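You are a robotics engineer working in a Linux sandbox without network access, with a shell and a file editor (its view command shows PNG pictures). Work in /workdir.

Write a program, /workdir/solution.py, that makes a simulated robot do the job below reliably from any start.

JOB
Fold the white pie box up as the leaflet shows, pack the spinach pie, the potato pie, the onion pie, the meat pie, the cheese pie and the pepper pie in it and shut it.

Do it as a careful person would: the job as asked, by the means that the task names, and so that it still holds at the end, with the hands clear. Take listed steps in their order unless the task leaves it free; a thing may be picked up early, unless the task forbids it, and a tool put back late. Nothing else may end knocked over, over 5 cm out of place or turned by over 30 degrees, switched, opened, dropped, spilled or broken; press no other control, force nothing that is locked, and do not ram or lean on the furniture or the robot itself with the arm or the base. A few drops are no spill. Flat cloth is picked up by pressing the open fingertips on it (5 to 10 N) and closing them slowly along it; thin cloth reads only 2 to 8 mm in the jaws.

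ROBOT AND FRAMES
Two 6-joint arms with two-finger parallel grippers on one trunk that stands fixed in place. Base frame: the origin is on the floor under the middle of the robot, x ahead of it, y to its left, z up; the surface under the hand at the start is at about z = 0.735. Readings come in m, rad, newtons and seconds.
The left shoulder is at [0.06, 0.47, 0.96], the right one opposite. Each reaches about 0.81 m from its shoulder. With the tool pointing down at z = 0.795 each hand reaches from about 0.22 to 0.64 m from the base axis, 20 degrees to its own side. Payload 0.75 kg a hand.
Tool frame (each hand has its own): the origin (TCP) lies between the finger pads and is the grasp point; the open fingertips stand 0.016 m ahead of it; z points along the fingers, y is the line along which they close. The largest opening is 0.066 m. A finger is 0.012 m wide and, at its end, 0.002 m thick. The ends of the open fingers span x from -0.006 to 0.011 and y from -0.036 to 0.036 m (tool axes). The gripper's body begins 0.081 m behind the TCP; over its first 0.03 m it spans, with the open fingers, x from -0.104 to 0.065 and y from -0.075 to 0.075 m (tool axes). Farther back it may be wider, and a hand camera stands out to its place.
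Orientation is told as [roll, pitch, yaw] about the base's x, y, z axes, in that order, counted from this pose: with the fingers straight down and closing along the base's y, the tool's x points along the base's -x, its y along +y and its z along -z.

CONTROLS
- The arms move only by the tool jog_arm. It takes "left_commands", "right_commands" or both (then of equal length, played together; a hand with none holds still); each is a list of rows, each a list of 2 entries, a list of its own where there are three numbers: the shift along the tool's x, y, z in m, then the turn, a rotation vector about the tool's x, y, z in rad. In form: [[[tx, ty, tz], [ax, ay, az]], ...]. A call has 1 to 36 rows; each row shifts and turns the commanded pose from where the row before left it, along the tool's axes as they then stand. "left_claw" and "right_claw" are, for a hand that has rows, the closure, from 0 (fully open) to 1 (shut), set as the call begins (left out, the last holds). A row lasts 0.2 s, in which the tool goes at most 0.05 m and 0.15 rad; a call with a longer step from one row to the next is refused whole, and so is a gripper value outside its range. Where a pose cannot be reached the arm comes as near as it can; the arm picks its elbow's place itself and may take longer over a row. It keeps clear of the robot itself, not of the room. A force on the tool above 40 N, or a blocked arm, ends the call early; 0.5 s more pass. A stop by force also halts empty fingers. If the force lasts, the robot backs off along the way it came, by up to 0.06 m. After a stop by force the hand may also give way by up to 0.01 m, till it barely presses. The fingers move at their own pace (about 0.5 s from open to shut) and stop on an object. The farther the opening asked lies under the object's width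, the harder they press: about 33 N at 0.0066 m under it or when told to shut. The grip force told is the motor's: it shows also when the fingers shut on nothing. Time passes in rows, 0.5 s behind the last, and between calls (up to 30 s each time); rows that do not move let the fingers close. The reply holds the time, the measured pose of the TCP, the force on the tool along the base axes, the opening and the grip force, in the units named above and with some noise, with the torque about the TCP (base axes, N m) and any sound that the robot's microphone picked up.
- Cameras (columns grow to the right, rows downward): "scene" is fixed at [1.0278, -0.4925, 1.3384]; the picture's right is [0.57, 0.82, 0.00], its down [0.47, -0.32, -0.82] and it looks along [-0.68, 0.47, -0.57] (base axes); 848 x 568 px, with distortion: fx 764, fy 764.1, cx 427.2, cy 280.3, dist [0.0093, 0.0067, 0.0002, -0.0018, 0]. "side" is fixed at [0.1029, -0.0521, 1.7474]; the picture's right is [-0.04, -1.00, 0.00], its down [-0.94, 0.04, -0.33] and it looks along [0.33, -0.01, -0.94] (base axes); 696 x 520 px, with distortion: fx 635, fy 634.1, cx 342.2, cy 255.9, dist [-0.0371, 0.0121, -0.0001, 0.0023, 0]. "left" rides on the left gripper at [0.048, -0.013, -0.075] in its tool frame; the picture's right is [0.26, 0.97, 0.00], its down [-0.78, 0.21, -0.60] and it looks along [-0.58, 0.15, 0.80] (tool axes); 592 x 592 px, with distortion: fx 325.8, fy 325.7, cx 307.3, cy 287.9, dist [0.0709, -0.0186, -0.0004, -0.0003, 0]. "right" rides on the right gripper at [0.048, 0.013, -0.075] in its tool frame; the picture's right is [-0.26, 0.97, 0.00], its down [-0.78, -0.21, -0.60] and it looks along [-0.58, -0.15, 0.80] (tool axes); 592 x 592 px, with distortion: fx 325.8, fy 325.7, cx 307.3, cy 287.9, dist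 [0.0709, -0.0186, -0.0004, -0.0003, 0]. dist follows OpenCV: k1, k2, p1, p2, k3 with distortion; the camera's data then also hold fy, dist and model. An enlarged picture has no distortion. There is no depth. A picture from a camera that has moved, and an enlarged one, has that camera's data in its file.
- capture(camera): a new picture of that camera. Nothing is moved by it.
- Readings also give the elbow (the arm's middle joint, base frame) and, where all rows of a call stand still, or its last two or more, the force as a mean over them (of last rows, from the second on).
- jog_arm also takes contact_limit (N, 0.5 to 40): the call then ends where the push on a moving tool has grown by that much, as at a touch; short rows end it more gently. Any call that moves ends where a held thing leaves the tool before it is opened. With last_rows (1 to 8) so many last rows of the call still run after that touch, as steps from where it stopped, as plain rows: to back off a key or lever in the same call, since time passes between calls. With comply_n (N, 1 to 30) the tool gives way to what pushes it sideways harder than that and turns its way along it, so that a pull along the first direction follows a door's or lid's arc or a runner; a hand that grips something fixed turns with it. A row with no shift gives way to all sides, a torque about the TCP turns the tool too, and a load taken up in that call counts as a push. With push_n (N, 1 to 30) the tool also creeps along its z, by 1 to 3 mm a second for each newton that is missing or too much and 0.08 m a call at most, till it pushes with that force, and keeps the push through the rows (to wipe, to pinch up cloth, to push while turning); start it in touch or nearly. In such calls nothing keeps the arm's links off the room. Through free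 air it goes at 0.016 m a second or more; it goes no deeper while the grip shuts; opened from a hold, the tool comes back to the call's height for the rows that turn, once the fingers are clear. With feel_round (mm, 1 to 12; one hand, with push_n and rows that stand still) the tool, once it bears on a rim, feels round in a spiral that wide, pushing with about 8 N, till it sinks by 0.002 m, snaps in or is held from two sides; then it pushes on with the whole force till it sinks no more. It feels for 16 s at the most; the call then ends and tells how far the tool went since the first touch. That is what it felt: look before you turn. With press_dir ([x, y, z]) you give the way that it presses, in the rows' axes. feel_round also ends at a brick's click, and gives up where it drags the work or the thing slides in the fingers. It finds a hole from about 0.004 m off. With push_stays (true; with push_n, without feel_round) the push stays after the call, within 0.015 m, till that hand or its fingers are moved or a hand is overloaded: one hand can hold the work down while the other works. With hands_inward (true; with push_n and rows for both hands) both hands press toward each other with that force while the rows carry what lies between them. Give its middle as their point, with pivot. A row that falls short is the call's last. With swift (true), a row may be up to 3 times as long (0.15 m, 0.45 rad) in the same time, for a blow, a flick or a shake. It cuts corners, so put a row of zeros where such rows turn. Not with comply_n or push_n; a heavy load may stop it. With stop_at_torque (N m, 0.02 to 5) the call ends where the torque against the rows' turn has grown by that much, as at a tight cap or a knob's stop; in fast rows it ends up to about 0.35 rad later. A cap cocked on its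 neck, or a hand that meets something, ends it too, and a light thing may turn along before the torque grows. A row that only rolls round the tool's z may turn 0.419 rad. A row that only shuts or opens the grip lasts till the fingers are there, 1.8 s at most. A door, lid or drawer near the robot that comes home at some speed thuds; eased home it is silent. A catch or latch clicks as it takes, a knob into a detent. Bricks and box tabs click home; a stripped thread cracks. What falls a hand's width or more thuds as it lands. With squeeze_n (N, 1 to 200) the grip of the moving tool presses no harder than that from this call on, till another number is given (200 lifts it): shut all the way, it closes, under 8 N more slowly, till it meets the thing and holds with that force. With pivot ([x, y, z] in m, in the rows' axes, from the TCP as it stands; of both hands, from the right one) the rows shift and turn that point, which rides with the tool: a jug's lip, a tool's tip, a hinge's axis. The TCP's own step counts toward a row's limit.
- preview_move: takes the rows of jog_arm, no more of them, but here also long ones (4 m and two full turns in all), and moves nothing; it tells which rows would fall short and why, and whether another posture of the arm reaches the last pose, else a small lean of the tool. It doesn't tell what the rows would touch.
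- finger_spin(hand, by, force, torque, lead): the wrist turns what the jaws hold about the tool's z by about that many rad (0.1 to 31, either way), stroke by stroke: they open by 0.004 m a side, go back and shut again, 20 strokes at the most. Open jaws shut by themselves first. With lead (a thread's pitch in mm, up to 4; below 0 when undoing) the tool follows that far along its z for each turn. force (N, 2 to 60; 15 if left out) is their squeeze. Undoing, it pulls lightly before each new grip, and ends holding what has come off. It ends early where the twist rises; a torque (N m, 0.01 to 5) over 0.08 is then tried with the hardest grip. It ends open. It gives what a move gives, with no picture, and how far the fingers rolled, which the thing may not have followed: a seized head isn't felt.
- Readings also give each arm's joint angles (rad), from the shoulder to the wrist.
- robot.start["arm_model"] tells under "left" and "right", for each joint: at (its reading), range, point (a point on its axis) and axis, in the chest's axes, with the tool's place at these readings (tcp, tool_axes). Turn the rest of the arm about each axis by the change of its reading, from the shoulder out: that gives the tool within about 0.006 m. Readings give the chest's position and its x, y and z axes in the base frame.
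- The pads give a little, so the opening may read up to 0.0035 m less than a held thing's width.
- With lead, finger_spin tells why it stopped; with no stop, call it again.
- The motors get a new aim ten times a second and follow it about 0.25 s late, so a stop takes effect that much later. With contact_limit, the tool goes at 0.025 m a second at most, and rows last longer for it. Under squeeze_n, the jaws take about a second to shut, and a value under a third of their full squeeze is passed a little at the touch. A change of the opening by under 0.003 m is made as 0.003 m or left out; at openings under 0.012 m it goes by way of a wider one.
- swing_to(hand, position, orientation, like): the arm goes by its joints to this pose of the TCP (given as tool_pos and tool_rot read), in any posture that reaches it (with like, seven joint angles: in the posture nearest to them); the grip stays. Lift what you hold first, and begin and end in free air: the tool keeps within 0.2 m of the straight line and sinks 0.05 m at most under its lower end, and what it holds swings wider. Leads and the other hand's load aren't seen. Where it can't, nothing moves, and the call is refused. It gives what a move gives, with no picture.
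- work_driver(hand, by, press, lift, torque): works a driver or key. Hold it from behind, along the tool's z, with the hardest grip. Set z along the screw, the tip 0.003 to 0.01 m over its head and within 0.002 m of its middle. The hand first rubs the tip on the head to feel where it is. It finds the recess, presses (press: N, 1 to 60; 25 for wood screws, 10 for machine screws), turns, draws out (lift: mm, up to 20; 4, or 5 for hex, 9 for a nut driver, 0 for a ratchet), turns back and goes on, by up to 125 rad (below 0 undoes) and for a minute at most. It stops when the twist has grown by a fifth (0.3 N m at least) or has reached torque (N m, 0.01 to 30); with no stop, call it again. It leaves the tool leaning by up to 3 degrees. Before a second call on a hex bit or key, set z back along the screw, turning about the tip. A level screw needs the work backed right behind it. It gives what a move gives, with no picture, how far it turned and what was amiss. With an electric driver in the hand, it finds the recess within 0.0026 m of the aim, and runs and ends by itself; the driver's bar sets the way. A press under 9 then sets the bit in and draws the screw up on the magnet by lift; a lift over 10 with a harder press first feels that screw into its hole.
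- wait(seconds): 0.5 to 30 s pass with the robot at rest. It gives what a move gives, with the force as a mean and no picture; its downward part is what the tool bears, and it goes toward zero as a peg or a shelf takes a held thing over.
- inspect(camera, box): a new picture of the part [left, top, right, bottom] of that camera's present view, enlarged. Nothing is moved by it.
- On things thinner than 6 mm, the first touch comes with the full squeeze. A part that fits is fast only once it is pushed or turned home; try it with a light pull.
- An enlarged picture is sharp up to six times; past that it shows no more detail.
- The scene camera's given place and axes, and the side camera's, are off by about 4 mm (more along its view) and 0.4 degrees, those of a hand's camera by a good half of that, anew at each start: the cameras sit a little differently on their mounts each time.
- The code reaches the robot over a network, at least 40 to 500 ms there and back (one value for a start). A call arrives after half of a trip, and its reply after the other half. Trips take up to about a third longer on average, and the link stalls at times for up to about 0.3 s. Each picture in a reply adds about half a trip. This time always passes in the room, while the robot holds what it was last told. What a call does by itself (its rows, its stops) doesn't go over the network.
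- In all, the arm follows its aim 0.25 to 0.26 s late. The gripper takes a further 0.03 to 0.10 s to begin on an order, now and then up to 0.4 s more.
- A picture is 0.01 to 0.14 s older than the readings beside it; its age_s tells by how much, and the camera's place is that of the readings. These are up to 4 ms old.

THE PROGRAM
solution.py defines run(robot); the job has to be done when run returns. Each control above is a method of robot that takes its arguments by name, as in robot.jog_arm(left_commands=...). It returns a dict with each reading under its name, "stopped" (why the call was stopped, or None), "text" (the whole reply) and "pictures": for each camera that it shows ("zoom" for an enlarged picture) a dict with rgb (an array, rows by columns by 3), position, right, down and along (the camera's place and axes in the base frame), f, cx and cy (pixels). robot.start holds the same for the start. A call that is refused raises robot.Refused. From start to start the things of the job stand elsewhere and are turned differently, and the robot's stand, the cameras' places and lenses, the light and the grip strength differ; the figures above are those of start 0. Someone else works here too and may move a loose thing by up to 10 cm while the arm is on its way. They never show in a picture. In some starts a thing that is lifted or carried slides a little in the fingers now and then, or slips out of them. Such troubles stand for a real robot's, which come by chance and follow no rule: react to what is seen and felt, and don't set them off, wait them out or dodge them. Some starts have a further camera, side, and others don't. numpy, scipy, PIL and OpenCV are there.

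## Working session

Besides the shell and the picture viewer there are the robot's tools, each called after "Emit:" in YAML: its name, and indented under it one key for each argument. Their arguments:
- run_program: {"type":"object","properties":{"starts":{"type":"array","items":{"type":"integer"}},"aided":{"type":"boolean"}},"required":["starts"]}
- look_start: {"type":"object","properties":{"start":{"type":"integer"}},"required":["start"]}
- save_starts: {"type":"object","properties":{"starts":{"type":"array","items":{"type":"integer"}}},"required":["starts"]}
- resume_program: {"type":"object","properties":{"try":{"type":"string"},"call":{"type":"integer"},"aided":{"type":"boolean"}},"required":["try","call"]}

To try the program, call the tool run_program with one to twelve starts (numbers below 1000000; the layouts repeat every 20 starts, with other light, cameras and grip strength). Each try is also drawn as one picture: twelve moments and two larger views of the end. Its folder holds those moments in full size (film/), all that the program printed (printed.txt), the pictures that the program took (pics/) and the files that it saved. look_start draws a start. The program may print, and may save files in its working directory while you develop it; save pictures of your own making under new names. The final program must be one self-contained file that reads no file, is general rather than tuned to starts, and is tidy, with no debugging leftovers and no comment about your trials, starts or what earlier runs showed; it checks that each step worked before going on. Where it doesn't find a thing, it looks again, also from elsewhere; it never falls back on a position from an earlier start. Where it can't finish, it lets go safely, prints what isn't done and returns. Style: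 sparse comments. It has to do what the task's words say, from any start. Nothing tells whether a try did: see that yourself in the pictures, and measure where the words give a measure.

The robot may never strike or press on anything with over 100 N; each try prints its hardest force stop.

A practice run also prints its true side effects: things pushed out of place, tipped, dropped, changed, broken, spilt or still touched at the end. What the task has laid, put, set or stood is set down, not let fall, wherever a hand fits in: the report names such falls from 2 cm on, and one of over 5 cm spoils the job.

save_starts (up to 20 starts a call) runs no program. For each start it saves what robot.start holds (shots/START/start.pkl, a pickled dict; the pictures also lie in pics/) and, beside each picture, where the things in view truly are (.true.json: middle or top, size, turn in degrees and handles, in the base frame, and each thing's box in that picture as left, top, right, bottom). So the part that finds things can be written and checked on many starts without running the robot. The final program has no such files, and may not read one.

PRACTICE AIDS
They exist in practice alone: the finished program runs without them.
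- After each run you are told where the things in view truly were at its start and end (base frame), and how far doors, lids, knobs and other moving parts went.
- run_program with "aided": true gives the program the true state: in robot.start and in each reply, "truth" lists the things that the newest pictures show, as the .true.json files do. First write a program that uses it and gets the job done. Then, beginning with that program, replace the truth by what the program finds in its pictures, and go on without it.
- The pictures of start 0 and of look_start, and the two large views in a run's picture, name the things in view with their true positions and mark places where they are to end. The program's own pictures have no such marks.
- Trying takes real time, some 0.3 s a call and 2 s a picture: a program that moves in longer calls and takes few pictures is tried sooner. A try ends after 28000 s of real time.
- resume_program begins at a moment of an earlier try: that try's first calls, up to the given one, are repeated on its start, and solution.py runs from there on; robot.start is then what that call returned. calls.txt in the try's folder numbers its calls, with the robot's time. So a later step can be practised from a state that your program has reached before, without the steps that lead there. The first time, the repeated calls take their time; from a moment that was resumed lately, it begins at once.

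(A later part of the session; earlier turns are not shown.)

```bash
cd /workdir && cat src/i_pack.py && cat /tmp/expg.py
```

```text
# The pies' places (u, v) in the box, the farthest first so that no pie is carried over another.
PLACES = np.array([(-35, 56), (35, 56), (-35, 0), (35, 1), (35, -52), (-35, -54)]) / 1000
PIE_GRIP = np.array([0.0031, 0.0, TIP - 0.005])
# How high a pie is carried, and the v at which it waits before the front wall.
OVER_PIES, OVER_WALL, GATE = 0.036, 0.055, -0.138
# Where the right hand looks for pies.
SWEEP = ((0.46, -0.28), (0.35, -0.28), (0.57, -0.28), (0.4, -0.15))


def pie_pose(place, foot, heading, lean):
    """The tool pose round a pie, the fingertips just over its foot."""
    R = aim(heading, lean)
    T = pose(np.r_[place, foot] - R @ PIE_GRIP, R)
    return up(T, foot + 0.0015 - apply(T, lowest_point(R, 0.05))[2])


def grip_offset(pie, heading):
    """From a pie's middle to the middle between the jaws, along the line on which they close."""
    across = rotv(EZ * np.radians(heading))[:2, 1]
    return (pie_reach(pie.corners, pie.yaw, across) - pie_reach(pie.corners, pie.yaw, -across)) / 2 * across


class Packing(Closing):
    """The pies, and the order of the whole job."""

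    def __init__(self, robot):
        super().__init__(robot)
        self.filled, self.misses = set(), []

    def in_box(self, place):
        return apply(inv(self.box), np.r_[place, PIE_FOOT])[:2]

    def slot_of(self, pie):
        """The number of the place in the box at which a pie lies, or None."""
        distances = np.linalg.norm((PLACES - self.in_box(pie.place)) * [0.6, 1], axis=1)
        return distances.argmin() if distances.min() < 0.012 else None

    def slot_pose(self, slot, lean):
        return pie_pose(apply(self.box, np.r_[PLACES[slot], 0])[:2], TABLE + CARD + 0.001, self.state['yaw'] + 90, lean)

    def counter(self):
        return Counter(self.rig.picture('right'), self.right.camera)

    def look_for_pies(self, place):
        """The pies round a place outside the box; those that could not be picked up before count for less."""
        arm, R = self.right, aim(80 if place[0] > 0.33 else 40, 6)
        spot = apply(arm.mount, unit([0, -0.36, 1]) * 0.28)
        self.rig.swing({arm: pose(np.r_[place, PIE_FOOT] - R @ spot, R)}, claws={arm: 0})
        pies = [pie for pie in self.counter().pies(place, 0.2, 0.42) if (np.abs(self.in_box(pie.place)) > 0.1).any()]
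        return [pie._replace(score=pie.score * 0.6 ** sum(np.linalg.norm(pie.place - miss) < 0.02 for miss in self.misses))
                for pie in pies]

    def pies_in_box(self):
        self.overlook(self.right, 0, {'back': 6})
        pies = [pie for pie in self.counter().pies(self.box[:2, 3], 0.11, 0.38) if (np.abs(self.in_box(pie.place)) < 0.085).all()]
        log_pies(self, 'in box', pies)  # dev
        return pies

    def loose_pies(self, count, last):
        """Looks for so many pies outside the box, first where they were last seen."""
        pies = []
        for place in ([np.mean([pie.place for pie in last], 0)] if last else []) + list(SWEEP):
            with suppress(Trouble):
                pies = distinct(pies + self.look_for_pies(place))
            if sum(pie.score > 0.65 for pie in pies) >= count:
                break
        log_pies(self, 'loose', pies)  # dev
        return pies[:count]

    def pie_grasp(self, pie, slot):
        """The heading and lean with which the right hand reaches both a pie and its place, and has room for its fingers."""
        arm, options = self.right, []

        def strain(T):
            q, miss = arm.solve(T, np.array([0.5, 0.8, 1.3, 0.0, 0.9, 0.0]))
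            return 1e4 * miss + 200 * max(0, q[1] - 1.05) + 100 * max(0, 0.45 - q[4]) + 4 * abs(q[5] + 0.8)
        leans = {lean: strain(self.slot_pose(slot, lean)) + lean for lean in (8, 14, 20, 26)}
        for turn in range(0, 360, 60 if pie.corners == 3 else 90):
            heading = (pie.yaw + turn + 180) % 360 - 180
            if -60 < heading < 150:
                middle = pie.place + grip_offset(pie, heading)
                spots = np.array(list(product(np.arange(-8, 9, 2), np.r_[-44:-31:2, 32:45:2]))) / 1000
                spots = middle + spots @ rotv(EZ * np.radians(heading))[:2, :2].T
                walls = np.mean([0.085 < np.abs(self.in_box(spot)).max() < 0.105 for spot in spots[::5]])
                crowding = 250 * (pie.counter.clutter(spots[None]) + walls)
                options += [(cost + crowding + strain(pie_pose(middle, pie.foot, heading, lean)), heading, lean) for lean, cost in leans.items()]
        return min(options)[1:]

    def pick(self, pie, slot):
        """Grips a pie, following it if it has been moved; gives the tool's lean."""
        rig, arm = self.rig, self.right
        heading, lean = self.pie_grasp(pie, slot)

        def target():
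            return pie_pose(pie.place + grip_offset(pie, heading), pie.foot, heading, lean)
        rig.swing({arm: back(target(), 0.075)}, claws={arm: 0})
        for standoff in (0.075, 0.04):
            rig.go(arm, back(target(), standoff), step=0.015)
            seen = self.counter().fit(pie.place)
            log_pies(self, f'close {heading:.0f} {lean}', [seen])  # dev
            need(seen.score > 0.45 and seen.corners == pie.corners and np.linalg.norm(seen.place - pie.place) < 0.011, 'a pie has moved')
            step = 360 / pie.corners / (2 if pie.corners == 3 else 1)
            heading, pie = heading + (seen.yaw - heading + step / 2) % step - step / 2, seen
        T = target()
        rig.go(arm, back(T, 0.025), T, step=0.01)
        rig.settle(arm, T)
        rig.grip(arm, 1, squeeze_n=3, rows=6)
        for _ in range(4):
            if rig.shut(arm, squeeze_n=3) < 0.048:
                break
            rig.go(arm, up(arm.goal, 0.0015), free=False)
        log('gripped', arm.opening, rig.reply['right_grip_force'], (arm.at[:3, 3] - T[:3, 3]) * 1000)  # dev
        need(0.033 < arm.opening < 0.052, 'the right hand got no hold of a pie')
        arm.load = 'pie'
        return lean

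    def set_down(self, goal):
        rig, arm = self.rig, self.right
        rig.go(arm, up(goal, 0.015), step=0.015, rest=0)
        rig.go(arm, goal, step=0.005)
        peek(self, f'down {arm.opening}', (0, 0, 0), 0.13)  # dev
        arm.load = None
        rig.grip(arm, claw_for(arm.opening + 0.017), squeeze_n=200)
        rig.go(arm, up(goal, 0.03), up(goal, 0.07), step=0.015)

    def pack(self, pie, slot):
        rig, arm = self.rig, self.right
        lean = self.pick(pie, slot)
        start, (u, v) = arm.goal, self.in_box(pie.place)

        def gate(height):
            return up(pose(self.box[:3, 1] * (GATE - PLACES[slot, 1])) @ self.slot_pose(slot, lean), height)
        try:
            rig.go(arm, up(start, 0.015), step=0.008, rest=0, free=False)
            if v < GATE:
                rig.go(arm, up(start, OVER_PIES), gate(OVER_PIES), step=0.02)
                self.look(arm)
                way = [gate(OVER_WALL)]
            else:
                way = [up(start, OVER_PIES if max(abs(u), abs(v)) < 0.09 else OVER_WALL)]
            goal = self.slot_pose(slot, lean)
            rig.go(arm, *way, up(goal, way[-1][2, 3] - goal[2, 3]), step=0.02, rest=0)
        except Trouble:
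            if arm.load:
                rig.go(arm, up(start, max(arm.goal[2, 3] - start[2, 3], OVER_PIES)), step=0.02, rest=0)
                self.set_down(start)
            raise
        self.set_down(goal)

    def pack_pies(self):
        """Packs the pies in their order; one that lies in the box where it was not set down is set down anew."""
        loose, tidied = [], 0
        for _ in range(16):
            inside = self.pies_in_box()
            strays = [pie for pie in inside if self.slot_of(pie) not in self.filled and tidied < 4]
            if len(inside) >= len(PIES) and not strays:
                return
            self.fetch(self.right, **PACKING)
            if strays:
                pie, tidied = strays[0], tidied + 1
            else:
                loose = self.loose_pies(len(PIES) - len(inside), loose)
                need(loose, 'a pie was not found')
                pie = loose.pop(np.argmin([list(PIES).index(pie.name) for pie in loose]))
            others = np.array([self.in_box(other.place) for other in inside if other is not pie] + [[1, 1]])
            slot = int(np.argmax([min(np.abs((others - place) / [0.06, 0.048]).max(1).min(), 0.9) for place in PLACES]))
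            try:
                self.pack(pie, slot)
                self.filled.add(slot)
            except Trouble as trouble:
                log('TROUBLE', trouble)  # dev
                self.misses.append(pie.place)
                self.right.load = None
                self.rig.grip(self.right, 0, squeeze_n=200)
                self.lift(self.right)
        raise Trouble('a pie could not be packed')

    def stages(self):
        """What is to be done in turn, and the folds that are in doubt after a failed attempt."""
        return (('measuring the flat box', self.calibrate, None),
                ('folding the sides up', self.raise_sides, SIDES),
                ('folding the back ears in', self.fold_heels, SIDES + HEELS),
                ('folding the front ears in', self.fold_ears, SIDES + EARS),
                ('rolling the front', self.close_front, [WALL, 'front', 'top', 'inner']),
                ('folding the flaps of the lid', self.fold_flaps, list(FLAPS)),
                ('raising the back and the lid', self.raise_lid, ['back']),
                ('packing the pies', self.pack_pies, ['back']),
                ('shutting the lid', self.shut, ['back', 'lid']))

    def achieve(self, act, doubtful):
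        """Tries a stage up to four times; gives None, or what kept it from working."""
        for attempt in range(4):
            try:
                if attempt and doubtful:
                    self.overlook(self.left, 40, dict.fromkeys(doubtful, 35))
                    self.park(self.left)
                return act()
            except Trouble as trouble:
                log('TROUBLE', trouble)  # dev
                reason = str(trouble)
                self.stand_clear()
        return reason


def run(robot):
    job = Packing(robot)
    stages = job.stages()
    for number, (_, act, doubtful) in enumerate(stages):
        reason = job.achieve(act, doubtful)
        if reason:
            print(f'Stopped, as {reason}. Not done: {", ".join(name for name, _, _ in stages[number:])}.')
            return
    with suppress(Trouble):
        job.park(job.left, job.right)
    print('The box is folded, packed and shut.')


def experiment(robot):
    job = Packing(Counted(robot))
    rig, arm = job.rig, job.right
    _solve = Survey.solve
    def solve(self):
        worst = _solve(self)
        out = []
        for a, q, C, weight in self.shots:
            D = inv(a.true(q) @ a.mount @ C) @ self.blank
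            out.append(np.sqrt(((weight @ np.r_[D[:3, 3], logr(D[:3, :3])]) ** 2).mean()))
        log('solve', rig.robot.n, np.array(out), (D[:3, 3] * 1000).round(1), np.degrees(logr(D[:3, :3])).round(1))
        pickle.dump([(a.name, q, C, w, a.mount) for a, q, C, w in self.shots], open('shots.pkl', 'wb'))
        return 0
    Survey.solve = solve
    job.calibrate()
    job.park(job.left)
    pies = job.loose_pies(6, [])
    job.state['y'] += 0.1
    job.state['yaw'] = 0
    def series(n, claw, **o):
        out = []
        for k in range(n):
            if k == 0:
                rig.grip(arm, claw, rows=1, **o)
            else:
                rig.play({arm: [arm.q_goal]}, free=False, rest=0)
            out.append('%.1f/%.1f' % (arm.opening * 1000, rig.reply['right_grip_force']))
        return ' '.join(out)
    for pie in pies[:5]:
        heading, lean = job.pie_grasp(pie, 3)
        T = pie_pose(pie.place + grip_offset(pie, heading), pie.foot, heading, lean)
        rig.swing({arm: back(T, 0.075)}, claws={arm: 0})
        rig.go(arm, back(T, 0.04), step=0.015)
        pie = job.counter().fit(pie.place)
        T = pie_pose(pie.place + grip_offset(pie, heading), pie.foot, heading, lean)
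        rig.go(arm, back(T, 0.025), T, step=0.01)
        rig.settle(arm, T)
        w = 0.0415 if pie.corners == 3 else 0.038
        log(pie.name, 'pos', series(4, claw_for(w), squeeze_n=3), '| shut', series(3, 1, squeeze_n=3))
        rig.grip(arm, 0, squeeze_n=200)
        log(pie.name, 'sq2', series(4, 1, squeeze_n=2), '| again', series(2, 1, squeeze_n=2))
        rig.grip(arm, 0, squeeze_n=200)
        log(pie.name, 'sq3', series(4, 1, squeeze_n=3), '| again', series(2, 1, squeeze_n=3))
        rig.grip(arm, 0, squeeze_n=200)
        rig.go(arm, back(T, 0.08))
    print('DONE')
```

```bash
cd /workdir && cat src/d_arm.py src/e_cal.py
```

```text
STIFFNESS = np.array([140.0, 265.0, 260.0, 55.0, 80.0, 10.0])
THINNEST = {'card': 0.0008, 'pie': 0.025}
# By how much a joint trails its aim: a bias, its friction, and the growth of both with the hand's reach.
LAG = np.array([[0, 2.3, 0, 0], [-8, 20, -48, 26], [0, 6.7, 0, 0], [0, 3, 0, 0], [0, 3.8, 0, 0], [0, 3, 0, 0]]) / 1000
LAG_SPREAD = np.array([[1.5, 0.6, 0, 0], [5, 1.5, 20, 4], [4, 0.7, 15, 0], [8, 0.5, 0, 0], [4, 0.6, 0, 0], [8, 0.5, 0, 0]]) / 1000


class Trouble(Exception):
    pass


def need(condition, otherwise):
    if not condition:
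        raise Trouble(otherwise)


class Arm:
    """One arm: its command, what it reads, where it truly is, and the friction by which it trails."""

    def __init__(self, name, start):
        self.name = name
        self.chain = Chain(start['arm_model'][name], np.array(start['chest position']))
        self.offset, self.base, self.hand = np.zeros(6), np.eye(4), np.eye(4)
        self.lag, self.lag_cov = LAG.copy(), np.array([np.diag(s) ** 2 for s in LAG_SPREAD])
        self.heading, self.load = np.zeros(6), None
        self.take(start)
        self.cmd, self.q_cmd, self.q_goal = self.read.copy(), self.q.copy(), self.q.copy()
        self.mount = inv(self.read) @ View(start['pictures'][name]).T

    def take(self, reply):
        self.read = pose(reply[self.name + '_tool_pos'],
                         Rot.from_euler('xyz', reply[self.name + '_tool_rot']).as_matrix() @ DOWN)
        self.angles = np.array(reply[self.name + '_joint angles'])[self.chain.keep]
        self.q = self.chain.ik(self.read, self.angles)[0]
        self.opening = reply[self.name + '_opening']

    def true(self, q):
        return self.base @ self.chain.fk(q + self.offset) @ self.hand

    @property
    def at(self):
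        return self.true(self.q)

    @property
    def goal(self):
        return self.true(self.q_goal)

    @property
    def camera(self):
        return self.at @ self.mount

    def set_errors(self, x):
        self.offset, self.base, self.hand = x[:6], pose(x[6:9], rotv(x[9:12])), pose(x[12:15], rotv(x[15:18]))

    def solve(self, T, q):
        q, miss = self.chain.ik(inv(self.base) @ T @ inv(self.hand), q + self.offset)
        return q - self.offset, miss

    def posture(self, T):
        """Joint angles for a pose with the elbow up and the wrist bent down; None if there are none."""
        for twist, roll in product((0.0, 1.4, -1.4), (0.0, 2.0, -2.0)):
            q, miss = self.solve(T, np.array([0.7, 0.6, 1.4, twist, 1.0, roll]))
            if miss < 0.001 and q[4] > 0:
                return q
        return None

    def joints(self, path):
        """Joint angles along a path of true poses."""
        out, q = [], self.q_goal
        for T in path:
            q, miss = self.solve(T, q)
            need(miss < 0.004, f'the {self.name} hand cannot reach {T[:3, 3].round(3).tolist()}')
            out.append(q)
        return out

    def aims(self, qs, forces):
        """Joint aims that lead each moving joint by its friction, and by the force that the fingertips are to give."""
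        out = []
        for q, force in zip(qs, forces):
            self.heading = np.clip(self.heading + (q - self.q_goal) / 0.001, -1, 1)
            self.q_goal = q
            T, J = self.chain.jac(q)
            give = J.T @ np.r_[force, np.cross(T[:3, 2] * TIP, force)] / STIFFNESS
            if force[2] < -1:
                self.heading[1:3] = np.sign(give[1:3])
            out.append(q + (self.lag * self.lag_terms(J)).sum(1) + give)
        return out

    def lag_terms(self, J):
        reach = -J[2, 1] - 0.48
        return np.c_[np.ones(6), self.heading, np.full(6, reach), self.heading * reach]

    def learn(self, moved):
        """Updates the friction estimate after a move through free air."""
        for j, h in enumerate(self.lag_terms(self.chain.jac(self.q)[1])):
            P = self.lag_cov[j] + np.diag([LAG_SPREAD[j, 0] * 0.35, 0, 0, 0]) ** 2
            noise = 0.002 if abs(moved[j]) > 0.003 else 0.002 + self.lag[j, 1]
            gain = P @ h / (h @ P @ h + noise ** 2)
            self.lag[j] += gain * np.clip(self.q_cmd[j] - self.q[j] - h @ self.lag[j], -0.03, 0.03)
            self.lag_cov[j] = P - np.outer(gain, h @ P)


def padded(items, count):
    return items + [items[-1]] * (count - len(items))


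class Rig:
    """Both arms, moved in true poses."""

    def __init__(self, robot):
        self.robot = robot
        self.left, self.right = Arm('left', robot.start), Arm('right', robot.start)
        self.arms = (self.left, self.right)
        self.reply, self.clicks = robot.start, 0

    def take(self, reply):
        self.reply = reply
        self.clicks += reply['text'].count('click')
        for arm in self.arms:
            if arm.name + '_tool_pos' in reply:
                arm.take(reply)

    def play(self, joints, claws=None, forces=None, free=True, rest=1, **options):
        """Plays lists of joint angles, one a row, for one arm or both."""
        count = max(len(qs) for qs in joints.values()) + rest
        aims, before = {}, {arm: arm.q for arm in joints}
        for arm, qs in joints.items():
            push = list(np.reshape((forces or {}).get(arm, np.zeros(3)), (-1, 3)))
            aims[arm] = arm.aims(padded(qs, count), padded(push, count))
        options.update({arm.name + '_claw': float(c) for arm, c in (claws or {}).items()})
        waiting = [{arm: aims[arm][i] for arm in joints} for i in range(count)]
        for _ in range(20):
            waiting = self.send(waiting, options)
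            if not waiting:
                break
        if free and not forces:
            for arm in joints:
                arm.learn(arm.q - before[arm])

    def send(self, waiting, options):
        """Sends one call's worth of joint aims and gives back those that are still to be played."""
        last, steps = {arm: arm.q_cmd for arm in waiting[0]}, []
        for aim_ in waiting:
            jumps = [inv(arm.chain.fk(last[arm])) @ arm.chain.fk(q) for arm, q in aim_.items()]
            parts = max(len(line(np.eye(4), D, 0.043, 0.13)) for D in jumps)
            steps += [{arm: last[arm] + (q - last[arm]) * (k + 1) / parts for arm, q in aim_.items()} for k in range(parts)]
            last = aim_
        rows, poses = {}, {}
        for arm in last:
            poses[arm] = [arm.cmd] + [arm.chain.fk(step[arm]) for step in steps[:36]]
            moves = [inv(A) @ B for A, B in zip(poses[arm], poses[arm][1:])]
            rows[arm.name + '_commands'] = [[D[:3, 3].tolist(), logr(D[:3, :3]).tolist()] for D in moves]
        try:
            self.take(self.robot.jog_arm(**rows, **options))
        except self.robot.Refused as refusal:
            self.halt(last, Trouble(f'a move was refused: {refusal}'))
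        stopped = str(self.reply['stopped'] or '')
        log_stop(self.reply)  # dev
        for arm in last:
            arm.cmd, arm.q_cmd = (arm.read.copy(), arm.q.copy()) if stopped else (poses[arm][-1], steps[:36][-1][arm])
        for arm in self.arms:
            if arm.load and (arm.opening < THINNEST[arm.load] or arm.load == 'pie' and 'left the tool' in stopped):
                lost, arm.load = arm.load, None
                self.halt(last, Trouble(f'the {lost} slipped out of the {arm.name} hand'))
        if not stopped:
            return steps[36:]
        if 'left the tool' not in stopped:
            self.halt(last, Trouble('a hand ran into something'))
        row = re.search(r'row (\d+)', stopped)
        return steps[min(int(row.group(1)) if row else 1, len(steps)) - 1:]

    def halt(self, arms, trouble):
        for arm in arms:
            arm.q_goal = arm.q.copy()
        raise trouble

    def follow(self, paths, **options):
        return self.play({arm: arm.joints(path) for arm, path in paths.items()}, **options)

    def go(self, arm, *stops, step=0.03, claw=None, force=None, **options):
        """Moves one hand in straight lines through the given poses."""
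        path, T = [], arm.goal
        for stop in stops:
            path += line(T, stop, step, min(0.12, step * 8))
            T = stop
        return self.follow({arm: path}, claws=None if claw is None else {arm: claw},
                           forces=None if force is None else {arm: force}, **options)

    def swing(self, goals, claws=None, rest=1):
        """Moves hands to poses by their joints; for free air."""
        ends = {arm: arm.posture(T) for arm, T in goals.items()}
        for arm, q in ends.items():
            need(q is not None, f'the {arm.name} hand cannot reach {goals[arm][:3, 3].round(3).tolist()}')
        n = max(int(np.max(np.abs(q - arm.q_goal) / [0.06, 0.06, 0.08, 0.12, 0.12, 0.12])) + 1 for arm, q in ends.items())
        return self.play({arm: list(np.linspace(arm.q_goal, q, n + 1)[1:]) for arm, q in ends.items()}, claws, rest=rest)

    def bend_elbow(self, arm):
        """Bends a straight elbow, which rows could bend either way. The shoulder turns along, or friction would read as a blow."""
        for _ in range(3):
            bend = min(0.55 - arm.angles[2], (arm.read[2, 3] - 0.8) / 0.48)
            if bend > 0.06:
                q = arm.angles + np.array([0, 0.25, 1, 0, -1.25, 0]) * bend
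                T = arm.chain.fk(q)
                with suppress(self.robot.Refused):
                    self.take(self.robot.swing_to(hand=arm.name, position=T[:3, 3].tolist(), like=np.insert(q, 2, 0).tolist(),
                                                  orientation=Rot.from_matrix(T[:3, :3] @ DOWN).as_euler('xyz').tolist()))
                    log_stop(self.reply)  # dev
                    arm.cmd, arm.q_cmd = (arm.read.copy(), arm.q.copy()) if self.reply['stopped'] else (T, q)
                    arm.q_goal = arm.q_cmd.copy()

    def settle(self, arm, T, within=0.0012, tries=3):
        for _ in range(tries):
            if apart(arm.at, T) < within:
                break
            arm.q_goal = arm.q.copy()
            self.go(arm, T, step=0.01)

    def grip(self, arm, claw, rows=3, **options):
        return self.play({arm: [arm.q_goal] * rows}, claws={arm: claw}, free=False, rest=0, **options)

    def shut(self, arm, **options):
        """Shuts the fingers and waits till they stand; gives their opening."""
        for _ in range(6):
            before = arm.opening
            self.grip(arm, 1, **options)
            if abs(arm.opening - before) < 0.0007:
                break
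        return arm.opening

    def picture(self, name):
        self.take(self.robot.capture(camera=name))
        return View(self.reply['pictures'][name])


ERROR_SPREAD = np.array([0.03, 0.03, 0.03, 0.07, 0.07, 0.07] + [0.006] * 3 + [0.008] * 3 + [0.0004] * 3 + [0.004] * 3)


def flat_pose(x, y, yaw):
    return pose([x, y, TABLE + CARD / 2], rotv(EZ * yaw))


def place_of(T):
    return dict(x=T[0, 3], y=T[1, 3], yaw=np.degrees(np.arctan2(T[1, 0], T[0, 0])))


class Survey:
    """Finds the arms' errors, and the blank's place, from the hands' pictures of the flat blank."""

    def __init__(self, arms, blank):
        self.arms, self.blank, self.shots = arms, blank, []
        self.errors = np.zeros((len(arms), len(ERROR_SPREAD)))
        for arm, errors in zip(arms, self.errors):
            arm.set_errors(errors)

    def add(self, arm, view, guess):
        """Takes a picture in if the outline fits it."""
        C, (P, target, n), share = fit_flat(view, inv(arm.camera) @ guess)
        if share < 0.85 or len(P) < 80:
            return False

        def misfit(x):
            return ((view.pixels(apply(C @ pose(x[:3], rotv(x[3:])), P)) - target) * n).sum(1)
        J = np.array([misfit(1e-5 * e) - misfit(-1e-5 * e) for e in np.eye(6)]).T / 2e-5
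        centre = apply(inv(C), np.zeros(3))
        A = np.block([[np.eye(3), np.cross(np.eye(3), centre).T * -1], [np.zeros((3, 3)), np.eye(3)]])
        cov = np.linalg.inv(J.T @ J + np.eye(6)) + A @ np.diag([0.0005] * 3 + [0.002] * 3) ** 2 @ A.T
        self.shots.append((arm, arm.q.copy(), C, np.linalg.cholesky(np.linalg.inv(cov)).T))
        return True

    def solve(self):
        """Sets the arms' errors; gives how badly the worst picture agrees, in its own spreads."""
        x, y, yaw = place_of(self.blank).values()
        start = np.r_[self.errors.ravel(), x, y, np.radians(yaw)]

        def misfit(values):
            self.errors, self.blank = values[:-3].reshape(len(self.arms), -1), flat_pose(*values[-3:])
            for arm, errors in zip(self.arms, self.errors):
                arm.set_errors(errors * ERROR_SPREAD)
            out = [values[:-3], values[-3:] - start[-3:]]
            for arm, q, C, weight in self.shots:
                D = inv(arm.true(q) @ arm.mount @ C) @ self.blank
                out.append(weight @ np.r_[D[:3, 3], logr(D[:3, :3])])
            return np.concatenate(out)
        fit = least_squares(misfit, start, loss='soft_l1', f_scale=2.5, x_scale='jac', max_nfev=15)
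        return np.sqrt((misfit(fit.x)[len(start):].reshape(-1, 6) ** 2).mean(1)).max()
```

```bash
cd /workdir && cat src/f_job.py
```

```text
FINGER = np.array([0.0031, 0.0, TIP])
PARK = {'left': pose([0.33, 0.36, 0.98], aim(-40, 0)), 'right': pose([0.33, -0.33, 0.98], aim(40, 0))}
# Where the left hand looks at the flat blank from: x and y beside its middle, z, heading, lean and roll.
SURVEY = ((-0.09, 0.02, 0.95, -15, 5, 0), (-0.06, 0.07, 0.88, -10, 15, 0), (-0.02, 0.02, 0.86, -50, 20, -100),
          (0.03, -0.03, 0.87, -70, 25, -160), (0.05, 0.0, 0.86, -70, 30, -30), (-0.02, 0.0, 0.86, -90, 25, 0),
          (-0.06, 0.08, 0.87, -125, 20, 20))
RESTING = dict(x=0.007, y=0.007, yaw=2, roll=0.5, pitch=1.5, rise=0.0007)
CARRIED = dict(x=0.016, y=0.008, yaw=2, roll=3, pitch=3.5, rise=0.003)
LEVEL = dict(roll=0.0, pitch=0.0, rise=0.0)
SIDES, EARS, HEELS, WINGS = ([(kind, 1), (kind, -1)] for kind in ('side', 'ear', 'heel', 'wing'))


def claw_for(opening):
    return float(np.clip(1 - opening / 0.066, 0, 1))


def finger_points(opening, length=0.06):
    """Points on the edges of both fingers, in the tool's frame."""
    t = np.arange(0, length, 0.002)
    return np.vstack([np.c_[x, s * y, TIP - t] for s in (-1, 1) for x in (-0.0016 - 0.357 * t, 0.0079 + 0.2 * t)
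                      for y in (opening / 2 + 0.096 * t, opening / 2 + 0.002 + 0.44 * t)])


def lowest_point(R, opening):
    """The middle of the fingertips' lowest edge."""
    P = finger_points(opening, 0.001)
    height = P @ R[2]
    return P[height < height.min() + 0.0005].mean(0)


def spreads(state, loose):
    """How far each value of a state may be off; folds that lie hidden in the box are left out."""
    hidden = [name for name in (*EARS, 'top', 'inner') if state['inner'] > 60 and name not in loose]
    if state['back'] + state['lid'] > 150:
        hidden += WINGS + HEELS + ['lip']
    tilted = abs(state['roll']) > 10 or abs(state['pitch']) > 5
    return {**(CARRIED if tilted else RESTING), **{name: loose.get(name, 2) for name in FOLDS if name not in hidden}}


class Job:
    """What the robot knows of the box, and the ways in which it looks at it and handles it."""

    def __init__(self, robot):
        self.rig = Rig(robot)
        self.left, self.right = self.rig.arms
        self.fixed = {name: View(p) for name, p in robot.start['pictures'].items() if name in ('scene', 'side')}
        self.corrections, self.held = {}, {}
        self.state = dict.fromkeys((*POSE_KEYS, *FOLDS), 0.0)

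    @property
    def box(self):
        return placed(self.state)['floor']

    def park(self, *arms):
        self.rig.swing({arm: PARK[arm.name] for arm in arms})

    def find_flat(self):
        """Looks for the flat blank with the fixed cameras and, from place to place, with the left hand's."""
        rig, arm = self.rig, self.left
        views = [(view, view.T) for view in map(rig.picture, self.fixed)]
        rig.bend_elbow(arm)
        rig.bend_elbow(self.right)
        rig.swing({self.right: PARK['right']}, claws={self.right: 0})
        for x, y in ((0.33, 0.08), (0.3, 0.2), (0.4, 0.0)):
            rig.swing({arm: pose([x, y, 0.98], aim(-15, 5))}, claws={arm: 0}, rest=2)
            view = rig.picture(arm.name)
            views.append((view, view.T))
            for guess in (find_blank(views), find_blank(views[-1:])):
                _, (P, _, _), share = fit_flat(view, inv(view.T) @ guess)
                if share > 0.8 and len(P) > 80:
                    return guess
        raise Trouble('the flat box was not found')

    def calibrate(self):
        rig, survey = self.rig, Survey(self.rig.arms, self.find_flat())
        x0, y0 = min(survey.blank[0, 3], 0.45), survey.blank[1, 3]
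        stops = {arm: [pose([x0 + x, middle + y * s, z], aim(heading * s, lean, roll * s)) for x, y, z, heading, lean, roll in SURVEY]
                 for arm, s, middle in ((self.left, 1, y0), (self.right, -1, min(y0 - 0.04, 0.0)))}
        for arm in rig.arms:
            views = []
            for T in stops[arm]:
                if arm.posture(T) is not None:
                    rig.swing({arm: T}, rest=2)
                    view = rig.picture(arm.name)
                    if not views:
                        arm.mount = fit_mount([view], inv(arm.read) @ view.T, arm.opening)
                    if survey.add(arm, view, survey.blank) or survey.add(arm, view, find_blank([(view, arm.camera)])):
                        views.append(view)
                        need(survey.solve() < 3, 'the flat box moved while it was measured')
            log(arm.name, len(views), short(place_of(survey.blank)))  # dev
            need(len(views) >= 4, f'the {arm.name} hand could not make out the flat box')
            arm.mount = fit_mount(views, arm.mount, arm.opening)
            self.park(arm)
        self.state.update(place_of(survey.blank))
        views = {name: self.enlarged(name) for name in self.fixed}
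        rig.swing({self.left: stops[self.left][0]}, rest=2)
        need(survey.add(self.left, rig.picture('left'), survey.blank) and survey.solve() < 3, 'the flat box moved while it was measured')
        log('cal', survey.solve(), survey.errors * ERROR_SPREAD * 1000)  # dev
        self.state.update(place_of(survey.blank))
        for name, view in views.items():
            self.calibrate_fixed(name, view)

    def calibrate_fixed(self, name, view):
        if view is None:
            return
        match = Match([Sight(view, view.T, (0.004, 0.007))], self.state, dict(x=0.008, y=0.008, yaw=1))
        match.search_pose(['x', 'y', 'yaw'])
        match.refine((7, 4))
        camera = self.box @ inv(placed(match.state)['floor']) @ match.sights[0].camera
        match = Match([Sight(view, camera, (0.004, 0.007))], self.state, dict(x=1e-5))
        match.refine((4, 3, 3))
        log(name, round(match.count), round(match.share, 2))  # dev
        if match.count > 60 and match.share > 0.6:
            self.corrections[name] = match.sights[0].camera @ inv(view.T)

    def enlarged(self, name):
        """A fixed camera's picture of the box alone, or None where that is out of its view."""
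        view = self.fixed[name]
        px = view.pixels(apply(inv(view.T), np.vstack([apply(F, CORNERS[panel]) for panel, F in placed(self.state).items()])))
        low, high = np.maximum(px.min(0) - 25, 0), np.minimum(px.max(0) + 25, view.size)
        if (high - low).min() < 60:
            return None
        return View(self.rig.robot.inspect(camera=name, box=[int(a) for a in (*low, *high)])['pictures']['zoom'])

    def fixed_sights(self, take):
        views = {name: take(name) for name in self.corrections}
        return [Sight(view, self.corrections[name] @ view.T, (0.002, 0.003)) for name, view in views.items() if view]

    def look(self, arm, loose=None):
        """Measures the box with a hand's camera and the fixed ones; loose gives the spread of folds that are in doubt."""
        state = self.state if self.held else {**self.state, **LEVEL}
        spread = spreads(state, loose or {})
        wider = {key: value if key in (*POSE_KEYS, 'top', 'inner') else max(value, 12) for key, value in spread.items()}
        own = Sight(self.rig.picture(arm.name), arm.camera, (0.0005, 0.001))
        sights = [own] + self.fixed_sights(self.enlarged)
        match = Match(sights, state, spread).fit()
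        if match.share < 0.85:
            match = match.unless(Match(sights, state, wider).fit())
        if match.share < 0.72:
            sights = [own] + self.fixed_sights(self.rig.picture)
            match = match.unless(Match(sights, search_table(sights, state), wider).fit())
        log_look(self, arm, sights, state, spread, match)  # dev
        need(match.share > 0.55, 'the box is not to be seen as it should be')
        self.state = match.state

    def approach(self, arm, target, loose=None, claw=0):
        """Brings a hand to a pose that goes with the box and looks from there, again if the box lies elsewhere."""
        for _ in range(3):
            T = target()
            self.rig.swing({arm: T}, claws={arm: claw})
            self.look(arm, loose)
            if apart(target(), T) < 0.025:
                break

    def overlook(self, arm, v, loose=None):
        """Looks down on the box, v mm along its middle line."""
        R, spot = aim(-20 if arm is self.left else 45, 8), apply(arm.mount, unit([0, -0.27, 1]) * 0.33)
        self.approach(arm, lambda: self.tip(0, v, 0, self.box[:3, :3].T @ R, spot), loose)

    def tip(self, u, v, z, R, point=FINGER):
        """The tool pose that puts a point of the fingers at (u, v) on the box and z over the table, in mm."""
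        R = self.box[:3, :3] @ R
        return pose(apply(self.box, [u / 1000, v / 1000, z / 1000 - CARD / 2]) - R @ point, R)

    def clasp(self, name, along, radius, skew=0.0, flip=1):
        """A tool pose on a panel: the fingers on both faces, pointing at its crease from radius mm."""
        R = rotv(EZ * np.radians(skew)) @ np.c_[-flip * EY, flip * EZ, -EX]
        return crease(name, along) @ pose(EX * radius / 1000 - R @ FINGER, R)

    def against(self, name, state, R, along, radius, opening=0.0, level=False, finger=1):
        """The tool pose in which a fingertip, radius mm from a panel's crease, touches its outer face."""
        F = placed(state)[name]
        spot = apply(F @ crease(name, along), EX * radius / 1000)
        T = pose(spot - R @ (FINGER + finger * EY * opening / 2), R)
        fingers = finger_points(opening)
        fingers = fingers[finger * fingers[:, 1] >= 0] if opening else fingers
        way = F[:3, 2] * [1, 1, not level]
        for _ in range(3):
            P = apply(inv(F) @ T, fingers)
            depth = P[_inside(PANELS[name][2], P[:, :2], 0.001), 2].max(initial=-0.004) + CARD / 2
            T = pose(-way * depth / (way @ way)) @ T
        return T

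    def take(self, arm, name, local, angle=-90, opening=0.04, standoff=0.055, look=True):
        """Grips a panel by its faces, which lifts it to the given angle if it lies below that."""
        def stops():
            F = placed(self.state)[name]
            end = placed({**self.state, name: max(angle, self.state[name])})[name] @ local
            astride = pose(apply(F @ local, FINGER) - apply(end, FINGER)) @ end
            away = F[:3, :3] @ local[:3, 2] * -standoff
            return pose(away) @ astride, pose(away * 0.8) @ astride, astride, end
        rig = self.rig
        for _ in range(3 if look else 1):
            if look:
                self.approach(arm, lambda: stops()[0], claw=claw_for(opening))
            else:
                rig.swing({arm: stops()[0]}, claws={arm: claw_for(opening)})
            rig.go(arm, *stops()[1:3], step=0.015)
            rig.go(arm, stops()[3], claw=1, squeeze_n=200, free=False, rest=2)
            if arm.opening > 0.004:
                rig.shut(arm)
            log('take', name, arm.opening)  # dev
            if THINNEST['card'] < arm.opening < 0.0045:
                self.state[name], self.held[arm], arm.load = max(angle, self.state[name]), (name, local), 'card'
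                return
            rig.grip(arm, claw_for(opening))
            rig.go(arm, stops()[0], step=0.018, free=False)
        raise Trouble(f'the {arm.name} hand got no hold of the card')

    def move(self, *changes, pace=1.0):
        """Takes the box through the given states; each hand that holds a panel goes with it."""
        paths, states = {arm: [] for arm in self.held}, [self.state]
        for change in changes:
            start, frames = states[-1], placed(states[-1])
            now = {arm: inv(frames[panel]) @ (paths[arm][-1] if paths[arm] else arm.goal)
                   for arm, (panel, _) in self.held.items()}

            def hands(s):
                frames = placed(between(start, change, s))
                return {arm: frames[panel] @ blend(now[arm], local, s) for arm, (panel, local) in self.held.items()}
            probes = [hands(s) for s in np.linspace(0, 1, 5)]
            count = max(sum(len(line(a[arm], b[arm], 0.003, 0.022)) for a, b in zip(probes, probes[1:])) for arm in paths)
            for s in np.linspace(0, 1, int(np.ceil(count / 5 / pace)) + 1)[1:]:
                states.append(between(start, change, s))
                for arm, T in hands(s).items():
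                    paths[arm].append(T)
        joints = {arm: arm.joints(path) for arm, path in paths.items()}
        try:
            self.rig.play(joints, free=False)
            self.state = states[-1]
        except Trouble:
            self.state = states[1 + np.argmin(sum(np.abs(np.array(qs) - arm.q).sum(1) for arm, qs in joints.items()))]
            raise

    def let_go(self, arm, opening=0.03, standoff=0.055):
        del self.held[arm]
        arm.load = None
        self.rig.grip(arm, claw_for(opening), rows=2)
        self.rig.go(arm, back(arm.goal, standoff), step=0.018)

    def press(self, spots, force, opening=0.03):
        """Sets fingertips on the flat card, at (u, v, tool axes) for each hand, and presses."""
        rig = self.rig
        at = {arm: self.tip(u, v, 3, self.box[:3, :3].T @ R, lowest_point(R, opening)) for arm, (u, v, R) in spots.items()}
        rig.swing({arm: up(T, 0.075) for arm, T in at.items()}, claws={arm: claw_for(opening) for arm in at})
        rig.follow({arm: line(arm.goal, up(T, 0.012), 0.022) + line(up(T, 0.012), T, 0.005) for arm, T in at.items()}, free=False)
        rig.follow({arm: [T] * 2 for arm, T in at.items()}, forces={arm: -EZ * force for arm in at})

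    def lift(self, *arms):
        self.rig.follow({arm: line(arm.goal, up(arm.goal, 0.08), 0.022) for arm in arms}, free=False)

    def stand_clear(self):
        """Lays the box down, lets go of it and parks both hands."""
        rig = self.rig
        self.held = {arm: hold for arm, hold in self.held.items() if arm.load}
        if self.held:
            with suppress(Trouble):
                self.move(LEVEL)
        self.held = {}
        for arm in rig.arms:
            arm.load = None
        for arm in sorted(rig.arms, key=lambda arm: -arm.at[2, 3]):
            with suppress(Trouble):
                rig.grip(arm, claw_for(arm.opening + 0.015), squeeze_n=200)
            for away in (back, back, up, up, up, up, up):
                if arm.goal[2, 3] < 0.93:
                    with suppress(Trouble):
                        rig.go(arm, away(arm.goal, 0.028), step=0.014, free=False, rest=0)
        for arm in rig.arms:
            with suppress(Trouble):
                self.park(arm)
```

```bash
cd /workdir && cat src/c_see.py src/a_core.py build.sh final.sh
```

```text
def edge_peaks(strength, steps):
    """Sub-pixel place and height of the strongest response in each row."""
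    k = np.clip(strength.argmax(1), 1, strength.shape[1] - 2)
    i = np.arange(len(k))
    a, b, c = strength[i, k - 1], strength[i, k], strength[i, k + 1]
    shift = np.clip(0.5 * (a - c) / np.minimum(a - 2 * b + c, -1e-6), -1, 1)
    return steps[k] + shift * (steps[1] - steps[0]), b


def finger_edges(opening):
    """Points on the outline that the fingers show to their own camera, and the outline's direction there."""
    pts, along = [], []
    near, far = np.array([0.0079, opening / 2, TIP]), np.array([-0.0016, opening / 2, TIP])
    for s in (-1, 1):
        for start, way, spread, flip in ((near, -EX, np.linspace(0.0015, 0.008, 7), 1),
                                         (far, np.array([-0.357, 0.096, -1]), np.linspace(0.002, 0.035, 12), 1),
                                         (near + 0.0031 * EY, np.array([0.201, 0.438, -1]),
                                          np.linspace(0.002, 0.025, 10), -1)):
            pts += [(start + way * t) * [1, s, 1] for t in spread]
            along += [way * [1, s, 1] * flip * s] * len(spread)
    return np.array(pts), np.array(along)


def fit_mount(views, mount, opening):
    """Corrects the camera's place on the hand by where the open fingers appear."""
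    P, along = finger_edges(opening)
    X, t = inv(mount), np.zeros(3)
    images = [cv2.GaussianBlur(v.rgb[..., 0].astype(np.float32), (0, 0), 0.7) for v in views]
    for reach in (22, 14, 8, 4, 3):
        px = views[0].pixels(apply(X, P + t))
        d = views[0].pixels(apply(X, P + t + along * 0.0005)) - px
        n = np.c_[-d[:, 1], d[:, 0]] / np.linalg.norm(d, axis=1)[:, None]
        steps = np.arange(-reach - 1, reach + 1.1, 0.5)
        found = []
        for image in images:
            profile = np.minimum(sample(image, px[:, None] + steps[:, None] * n[:, None]), 200)
            rise = (profile[:, 4:] - profile[:, :-4]) * (profile[:, :-4].min(1, keepdims=True) < 80)
            found.append(edge_peaks(rise * np.clip((130 - profile[:, :-4]) / 30, 0, 1), steps[2:-2]))

        def misfit(x):
            moved = ((views[0].pixels(apply(X, P + x)) - px) * n).sum(1)
            return np.r_[np.concatenate([(moved - at)[height > 20] for at, height in found]), x / 0.01]
        t = least_squares(misfit, t, loss='cauchy', f_scale=max(0.4, reach / 6), x_scale=0.001).x
    return pose(-t) @ mount


def card_votes(view, camera, P):
    """+1 where the points P look like white card, -1 where like wood, 0 where hidden or unseen."""
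    Q = apply(inv(camera), P)
    px = view.pixels(Q)
    rgb = sample(cv2.GaussianBlur(view.rgb, (0, 0), 1), px).astype(np.float32) + 4
    vote = np.clip((0.72 - np.log(rgb[..., 0] / rgb[..., 2])) / 0.2, -1, 1)
    lit = np.where(vote > 0, np.clip((rgb[..., 1] - 85) / 30, 0, 1), np.clip((rgb[..., 0] - 65) / 25, 0, 1))
    return vote * lit * (view.within(px) & (Q[..., 2] > 0.03))


def find_blank(views):
    """Rough pose of the flat blank from (view, camera pose) pairs."""
    cell, half = 0.005, 80
    xs, ys = np.arange(-0.25, 1.1, cell), np.arange(-0.7, 0.85, cell)
    P = np.stack(list(np.meshgrid(xs, ys)) + [np.full((len(ys), len(xs)), TABLE + CARD)], -1)
    votes = np.clip(sum(card_votes(v, T, P) for v, T in views), -1, 1).astype(np.float32)
    best = (-1.0, None)
    for yaw in np.radians(np.arange(-180, 180, 3)):
        R = rotv(EZ * yaw)[:2, :2]
        shape = np.zeros((2 * half + 1,) * 2, np.uint8)
        for _, _, outline in PANELS.values():
            cv2.fillConvexPoly(shape, np.round((outline @ R.T / cell + half) * 16).astype(np.int32), 1, shift=4)
        disc = cv2.getStructuringElement(cv2.MORPH_ELLIPSE, (11, 11))
        ring, core = cv2.dilate(shape, disc) - shape, cv2.erode(shape, disc)
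        kernel = (shape - 0.7 * core - ring).astype(np.float32)
        _, score, _, (i, j) = cv2.minMaxLoc(cv2.matchTemplate(votes, kernel, cv2.TM_CCORR))
        score /= np.abs(kernel).sum()
        if score > best[0]:
            best = (score, pose([xs[i + half], ys[j + half], TABLE + CARD / 2], rotv(EZ * yaw)))
    return best[1]


FLAT_POINTS = np.vstack([np.c_[p[cut], np.full(cut.sum(), CARD / 2)] for p, _, cut in EDGES.values()])
FLAT_NORMALS = np.vstack([np.c_[n[cut], np.zeros(cut.sum())] for _, n, cut in EDGES.values()])


def image_normals(view, Q, along, outward):
    px = view.pixels(Q)
    d = view.pixels(Q + 0.0005 * along) - px
    n = np.c_[d[:, 1], -d[:, 0]] / (np.linalg.norm(d, axis=1)[:, None] + 1e-9)
    return px, n * np.where(((view.pixels(Q + 0.0005 * outward) - px) * n).sum(1) < 0, -1, 1)[:, None]


def fit_flat(view, C):
    """Fits C, the flat blank's pose in the camera's frame, to its outline; also gives the matched edge points."""
    image = cv2.GaussianBlur(view.rgb.astype(np.float32), (0, 0), 0.7)
    for reach in (30, 20, 12, 8, 5, 4, 3):
        Q = apply(C, FLAT_POINTS)
        px, n = image_normals(view, Q, np.cross(EZ, FLAT_NORMALS) @ C[:3, :3].T, FLAT_NORMALS @ C[:3, :3].T)
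        steps = np.arange(-reach - 3, reach + 3.1, 0.5)
        profile = sample(image, px[:, None] + steps[:, None] * n[:, None])
        beyond = profile[:, np.minimum(np.arange(len(steps) - 4) + 10, len(steps) - 1)]
        wood = (beyond[..., 0] > (55 if reach > 5 else 42)) & (beyond[..., 0] > 1.45 * beyond[..., 2])
        drop = (profile[:, :-4, 2] - profile[:, 4:, 2]) * (1 - 0.3 * np.abs(steps[2:-2]) / reach)
        at, height = edge_peaks(drop * (wood | (reach < 6) & (beyond[..., 0] > 60)), steps[2:-2])
        target = px + at[:, None] * n
        ok = (height > 22) & view.within(target, 4) & view.within(px, 4) & (Q[:, 2] > 0.03)
        P, target, n = FLAT_POINTS[ok], target[ok], n[ok]

        def misfit(x):
            moved = view.pixels(apply(pose(x[:3], rotv(x[3:])) @ C, P))
            return np.r_[((moved - target) * n).sum(1), x[:3] * (reach * 100 if reach > 8 else 50), x[3:] * 10]
        fit = least_squares(misfit, np.zeros(6), loss='cauchy', f_scale=max(0.6, reach / 5),
                            x_scale=[0.001] * 3 + [0.005] * 3, max_nfev=15)
        C = pose(fit.x[:3], rotv(fit.x[3:])) @ C
    good = np.abs(fit.fun[:-6]) < 1.0
    return C, (P[good], target[good], n[good]), good.mean() if len(good) else 0.0


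def table_edge(view, camera):
    """The y at which the table top ends on the left, or None."""
    xs, ys = np.arange(0.31, 0.56, 0.003), np.arange(0.25, 0.6, 0.001)
    Q = apply(inv(camera), np.stack(list(np.meshgrid(ys, xs))[::-1] + [np.full((len(xs), len(ys)), TABLE)], -1))
    px = view.pixels(Q)
    rgb = sample(cv2.GaussianBlur(view.rgb, (0, 0), 1), px).astype(np.float32) + 4
    woody, lit = np.log(rgb[..., 0] / rgb[..., 2]), view.within(px) & (rgb[..., 0] > 50)
    drop = np.clip(woody[:, :-6] - woody[:, 6:], 0, 1) * lit[:, :-6] * lit[:, 6:] * (woody[:, :-6] > 0.7)
    at, height = edge_peaks(np.sqrt(drop).mean(0)[None], ys[3:-3])
    return at[0] if height[0] > 0.2 else None
import re
from collections import namedtuple
from contextlib import suppress
from copy import copy
from itertools import product

import numpy as np
import cv2
from scipy.optimize import least_squares
from scipy.spatial.transform import Rotation as Rot

DOWN = np.diag([-1.0, 1.0, -1.0])
TIP = 0.016
EX, EY, EZ = np.eye(3)
COMPASS = np.array([[np.cos(a), np.sin(a)] for a in np.radians(np.arange(0, 360, 7.5))])


def rotv(v):
    return cv2.Rodrigues(np.asarray(v, float))[0]


def logr(R):
    return Rot.from_matrix(R).as_rotvec()


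def unit(v):
    v = np.asarray(v, float)
    return v / np.linalg.norm(v)


def pose(p, R=np.eye(3)):
    T = np.eye(4)
    T[:3, :3], T[:3, 3] = R, p
    return T


def inv(T):
    return pose(-T[:3, :3].T @ T[:3, 3], T[:3, :3].T)


def apply(T, P):
    return np.asarray(P, float) @ T[:3, :3].T + T[:3, 3]


def turn_about(point, axis, angle):
    R = rotv(np.asarray(axis, float) * angle)
    return pose(point - R @ point, R)


def up(T, height):
    return pose(EZ * height) @ T


def back(T, distance):
    return T @ pose(-EZ * distance)


def blend(A, B, s):
    return pose(A[:3, 3] + s * (B[:3, 3] - A[:3, 3]), A[:3, :3] @ rotv(s * logr(A[:3, :3].T @ B[:3, :3])))


def line(A, B, step=0.03, turn=0.12):
    n = max(np.linalg.norm(B[:3, 3] - A[:3, 3]) / step, np.linalg.norm(logr(A[:3, :3].T @ B[:3, :3])) / turn)
    n = max(1, int(np.ceil(n - 1e-9)))
    return [blend(A, B, (i + 1) / n) for i in range(n)]


def grid(centre, half, cell):
    steps = np.arange(-half, half + cell / 2, cell)
    return np.stack(np.meshgrid(steps, steps), -1) + centre


def apart(A, B):
    return np.linalg.norm(A[:3, 3] - B[:3, 3])


def aim(heading, lean, roll=0.0):
    """Tool axes: fingers lean from straight down toward the heading; the camera is below them at roll 0."""
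    h, l, r = np.radians([heading, lean, roll])
    return rotv(EZ * h) @ rotv(-EY * l) @ DOWN @ rotv(EZ * r)


class Chain:
    """Kinematics of one arm from the robot's own description."""

    def __init__(self, model, chest):
        keep = [0, 1, 3, 4, 5, 6]
        self.keep = keep
        self.at = np.array(model['at'])[keep]
        self.range = np.array(model['range'])[keep]
        self.point = np.array(model['point'])[keep] + chest
        self.axis = np.array([unit(model['axis'][i]) for i in keep])
        u, _, vt = np.linalg.svd(np.array(model['tool_axes']).T)
        self.home = pose(np.array(model['tcp']) + chest, u @ vt)

    def frames(self, q):
        T, pts, axes = np.eye(4), [], []
        for p, a, d in zip(self.point, self.axis, q - self.at):
            pts.append(apply(T, p))
            axes.append(T[:3, :3] @ a)
            T = T @ turn_about(p, a, d)
        return T @ self.home, np.array(pts), np.array(axes)

    def fk(self, q):
        return self.frames(q)[0]

    def jac(self, q):
        T, pts, axes = self.frames(q)
        return T, np.vstack([np.cross(axes, T[:3, 3] - pts).T, axes.T])

    def ik(self, goal, q):
        q = np.array(q, float)
        for _ in range(60):
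            T, J = self.jac(q)
            e = np.r_[goal[:3, 3] - T[:3, 3], logr(goal[:3, :3] @ T[:3, :3].T)]
            if np.abs(e).max() < 1e-4:
                break
            d = J.T @ np.linalg.solve(J @ J.T + 1e-4 * np.eye(6), e)
            q = np.clip(q + d * min(1, 0.3 / np.abs(d).max()), *self.range.T)
        return q, np.abs(e).max()
#!/bin/bash
# build.sh [checkpoint.pkl]
cd /workdir; cat src/[a-w]_*.py src/x_dev.py > solution.py
if [ -n "$1" ]; then echo "STATE='$(base64 -w0 $1)'" >> solution.py; python3 -c "import pickle;print('call',pickle.load(open('$1','rb'))[0])"; fi
cat ${2:-src/x_exp.py} >> solution.py; python3 -m py_compile solution.py
#!/bin/bash
cd /workdir; cat src/[a-w]_*.py | grep -v '# dev$' > solution.py; python3 -m py_compile solution.py; wc solution.py
```

```bash
cd /workdir && ls runs/092_start73/pics | head -40; sed -n 20,36p runs/092_start73/calls.txt | cut -c1-200; cat tools.py
```

```text
000_left.json
000_left.png
000_right.json
000_right.png
000_scene.json
000_scene.png
000_side.json
000_side.png
001_scene.json
001_scene.png
002_side.json
002_side.png
006_left.json
006_left.png
008_left.json
008_left.png
011_left.json
011_left.png
013_left.json
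013_left.png
016_left.json
016_left.png
019_left.json
019_left.png
021_left.json
021_left.png
024_left.json
024_left.png
028_right.json
028_right.png
031_right.json
031_right.png
034_right.json
034_right.png
036_right.json
036_right.png
039_right.json
039_right.png
041_right.json
041_right.png
20 40.7 s jog_arm
21 44.3 s jog_arm
22 44.6 s capture
23 47.9 s jog_arm
24 48.1 s capture
25 53.1 s jog_arm
26 53.4 s capture
27 56.3 s jog_arm
28 56.6 s capture
29 62.6 s jog_arm
30 62.9 s capture
31 66.1 s jog_arm
32 66.3 s capture
33 70.2 s jog_arm
34 70.5 s capture
35 75.2 s jog_arm
36 75.5 s inspect
import pickle, json, numpy as np, cv2
from PIL import Image
def load(s): return pickle.load(open(f'/workdir/shots/{s}/start.pkl','rb'))
def truth(s):
    import glob
    out={}
    for f in glob.glob(f'/workdir/shots/{s}/pics/*.true.json'):
        for t in json.load(open(f))['things']: out[t['name']]=t
    return out
def montage(ims, cols, path, w=None):
    ims=[np.asarray(i) for i in ims]
    if w: ims=[cv2.resize(i,(w,int(i.shape[0]*w/i.shape[1])),interpolation=cv2.INTER_AREA) for i in ims]
    H=max(i.shape[0] for i in ims);W=max(i.shape[1] for i in ims)
    rows=(len(ims)+cols-1)//cols
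    out=np.zeros((rows*H,cols*W,3),np.uint8)
    for k,i in enumerate(ims):
        if i.ndim==2: i=np.dstack([i]*3)
        out[(k//cols)*H:(k//cols)*H+i.shape[0],(k%cols)*W:(k%cols)*W+i.shape[1]]=i[...,:3]
    Image.fromarray(out).save(path)
def loadpic(path):
    j=json.load(open(path.replace('.png','.json')))
    p={k:(np.array(v) if isinstance(v,list) else v) for k,v in j.items()}
    p['rgb']=np.array(Image.open(path).convert('RGB'))
    return p
def project(p,P):
    P=np.asarray(P,float); d=P-p['position']
    z=d@p['along']; x=d@p['right']/z; y=d@p['down']/z
    if p.get('dist') is not None:
        k1,k2,p1,p2,k3=p['dist']; r2=x*x+y*y; f=1+k1*r2+k2*r2*r2+k3*r2**3
        x,y=x*f+2*p1*x*y+p2*(r2+2*x*x), y*f+p1*(r2+2*y*y)+2*p2*x*y
    return np.stack([p['f']*x+p['cx'],p.get('fy',p['f'])*y+p['cy']],-1)
def ortho(p,c,yaw,z,ur,vr,res):
    a=np.radians(yaw); ex=np.array([np.cos(a),np.sin(a),0]); ey=np.array([-np.sin(a),np.cos(a),0])
    u=np.arange(ur[0],ur[1],res); v=np.arange(vr[0],vr[1],res)
    V,U=np.meshgrid(v,u)
    P=np.array([c[0],c[1],z])+U[...,None]*ex+V[...,None]*ey
    q=project(p,P).astype(np.float32)
    return cv2.remap(p['rgb'],q[...,0],q[...,1],cv2.INTER_CUBIC)
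```

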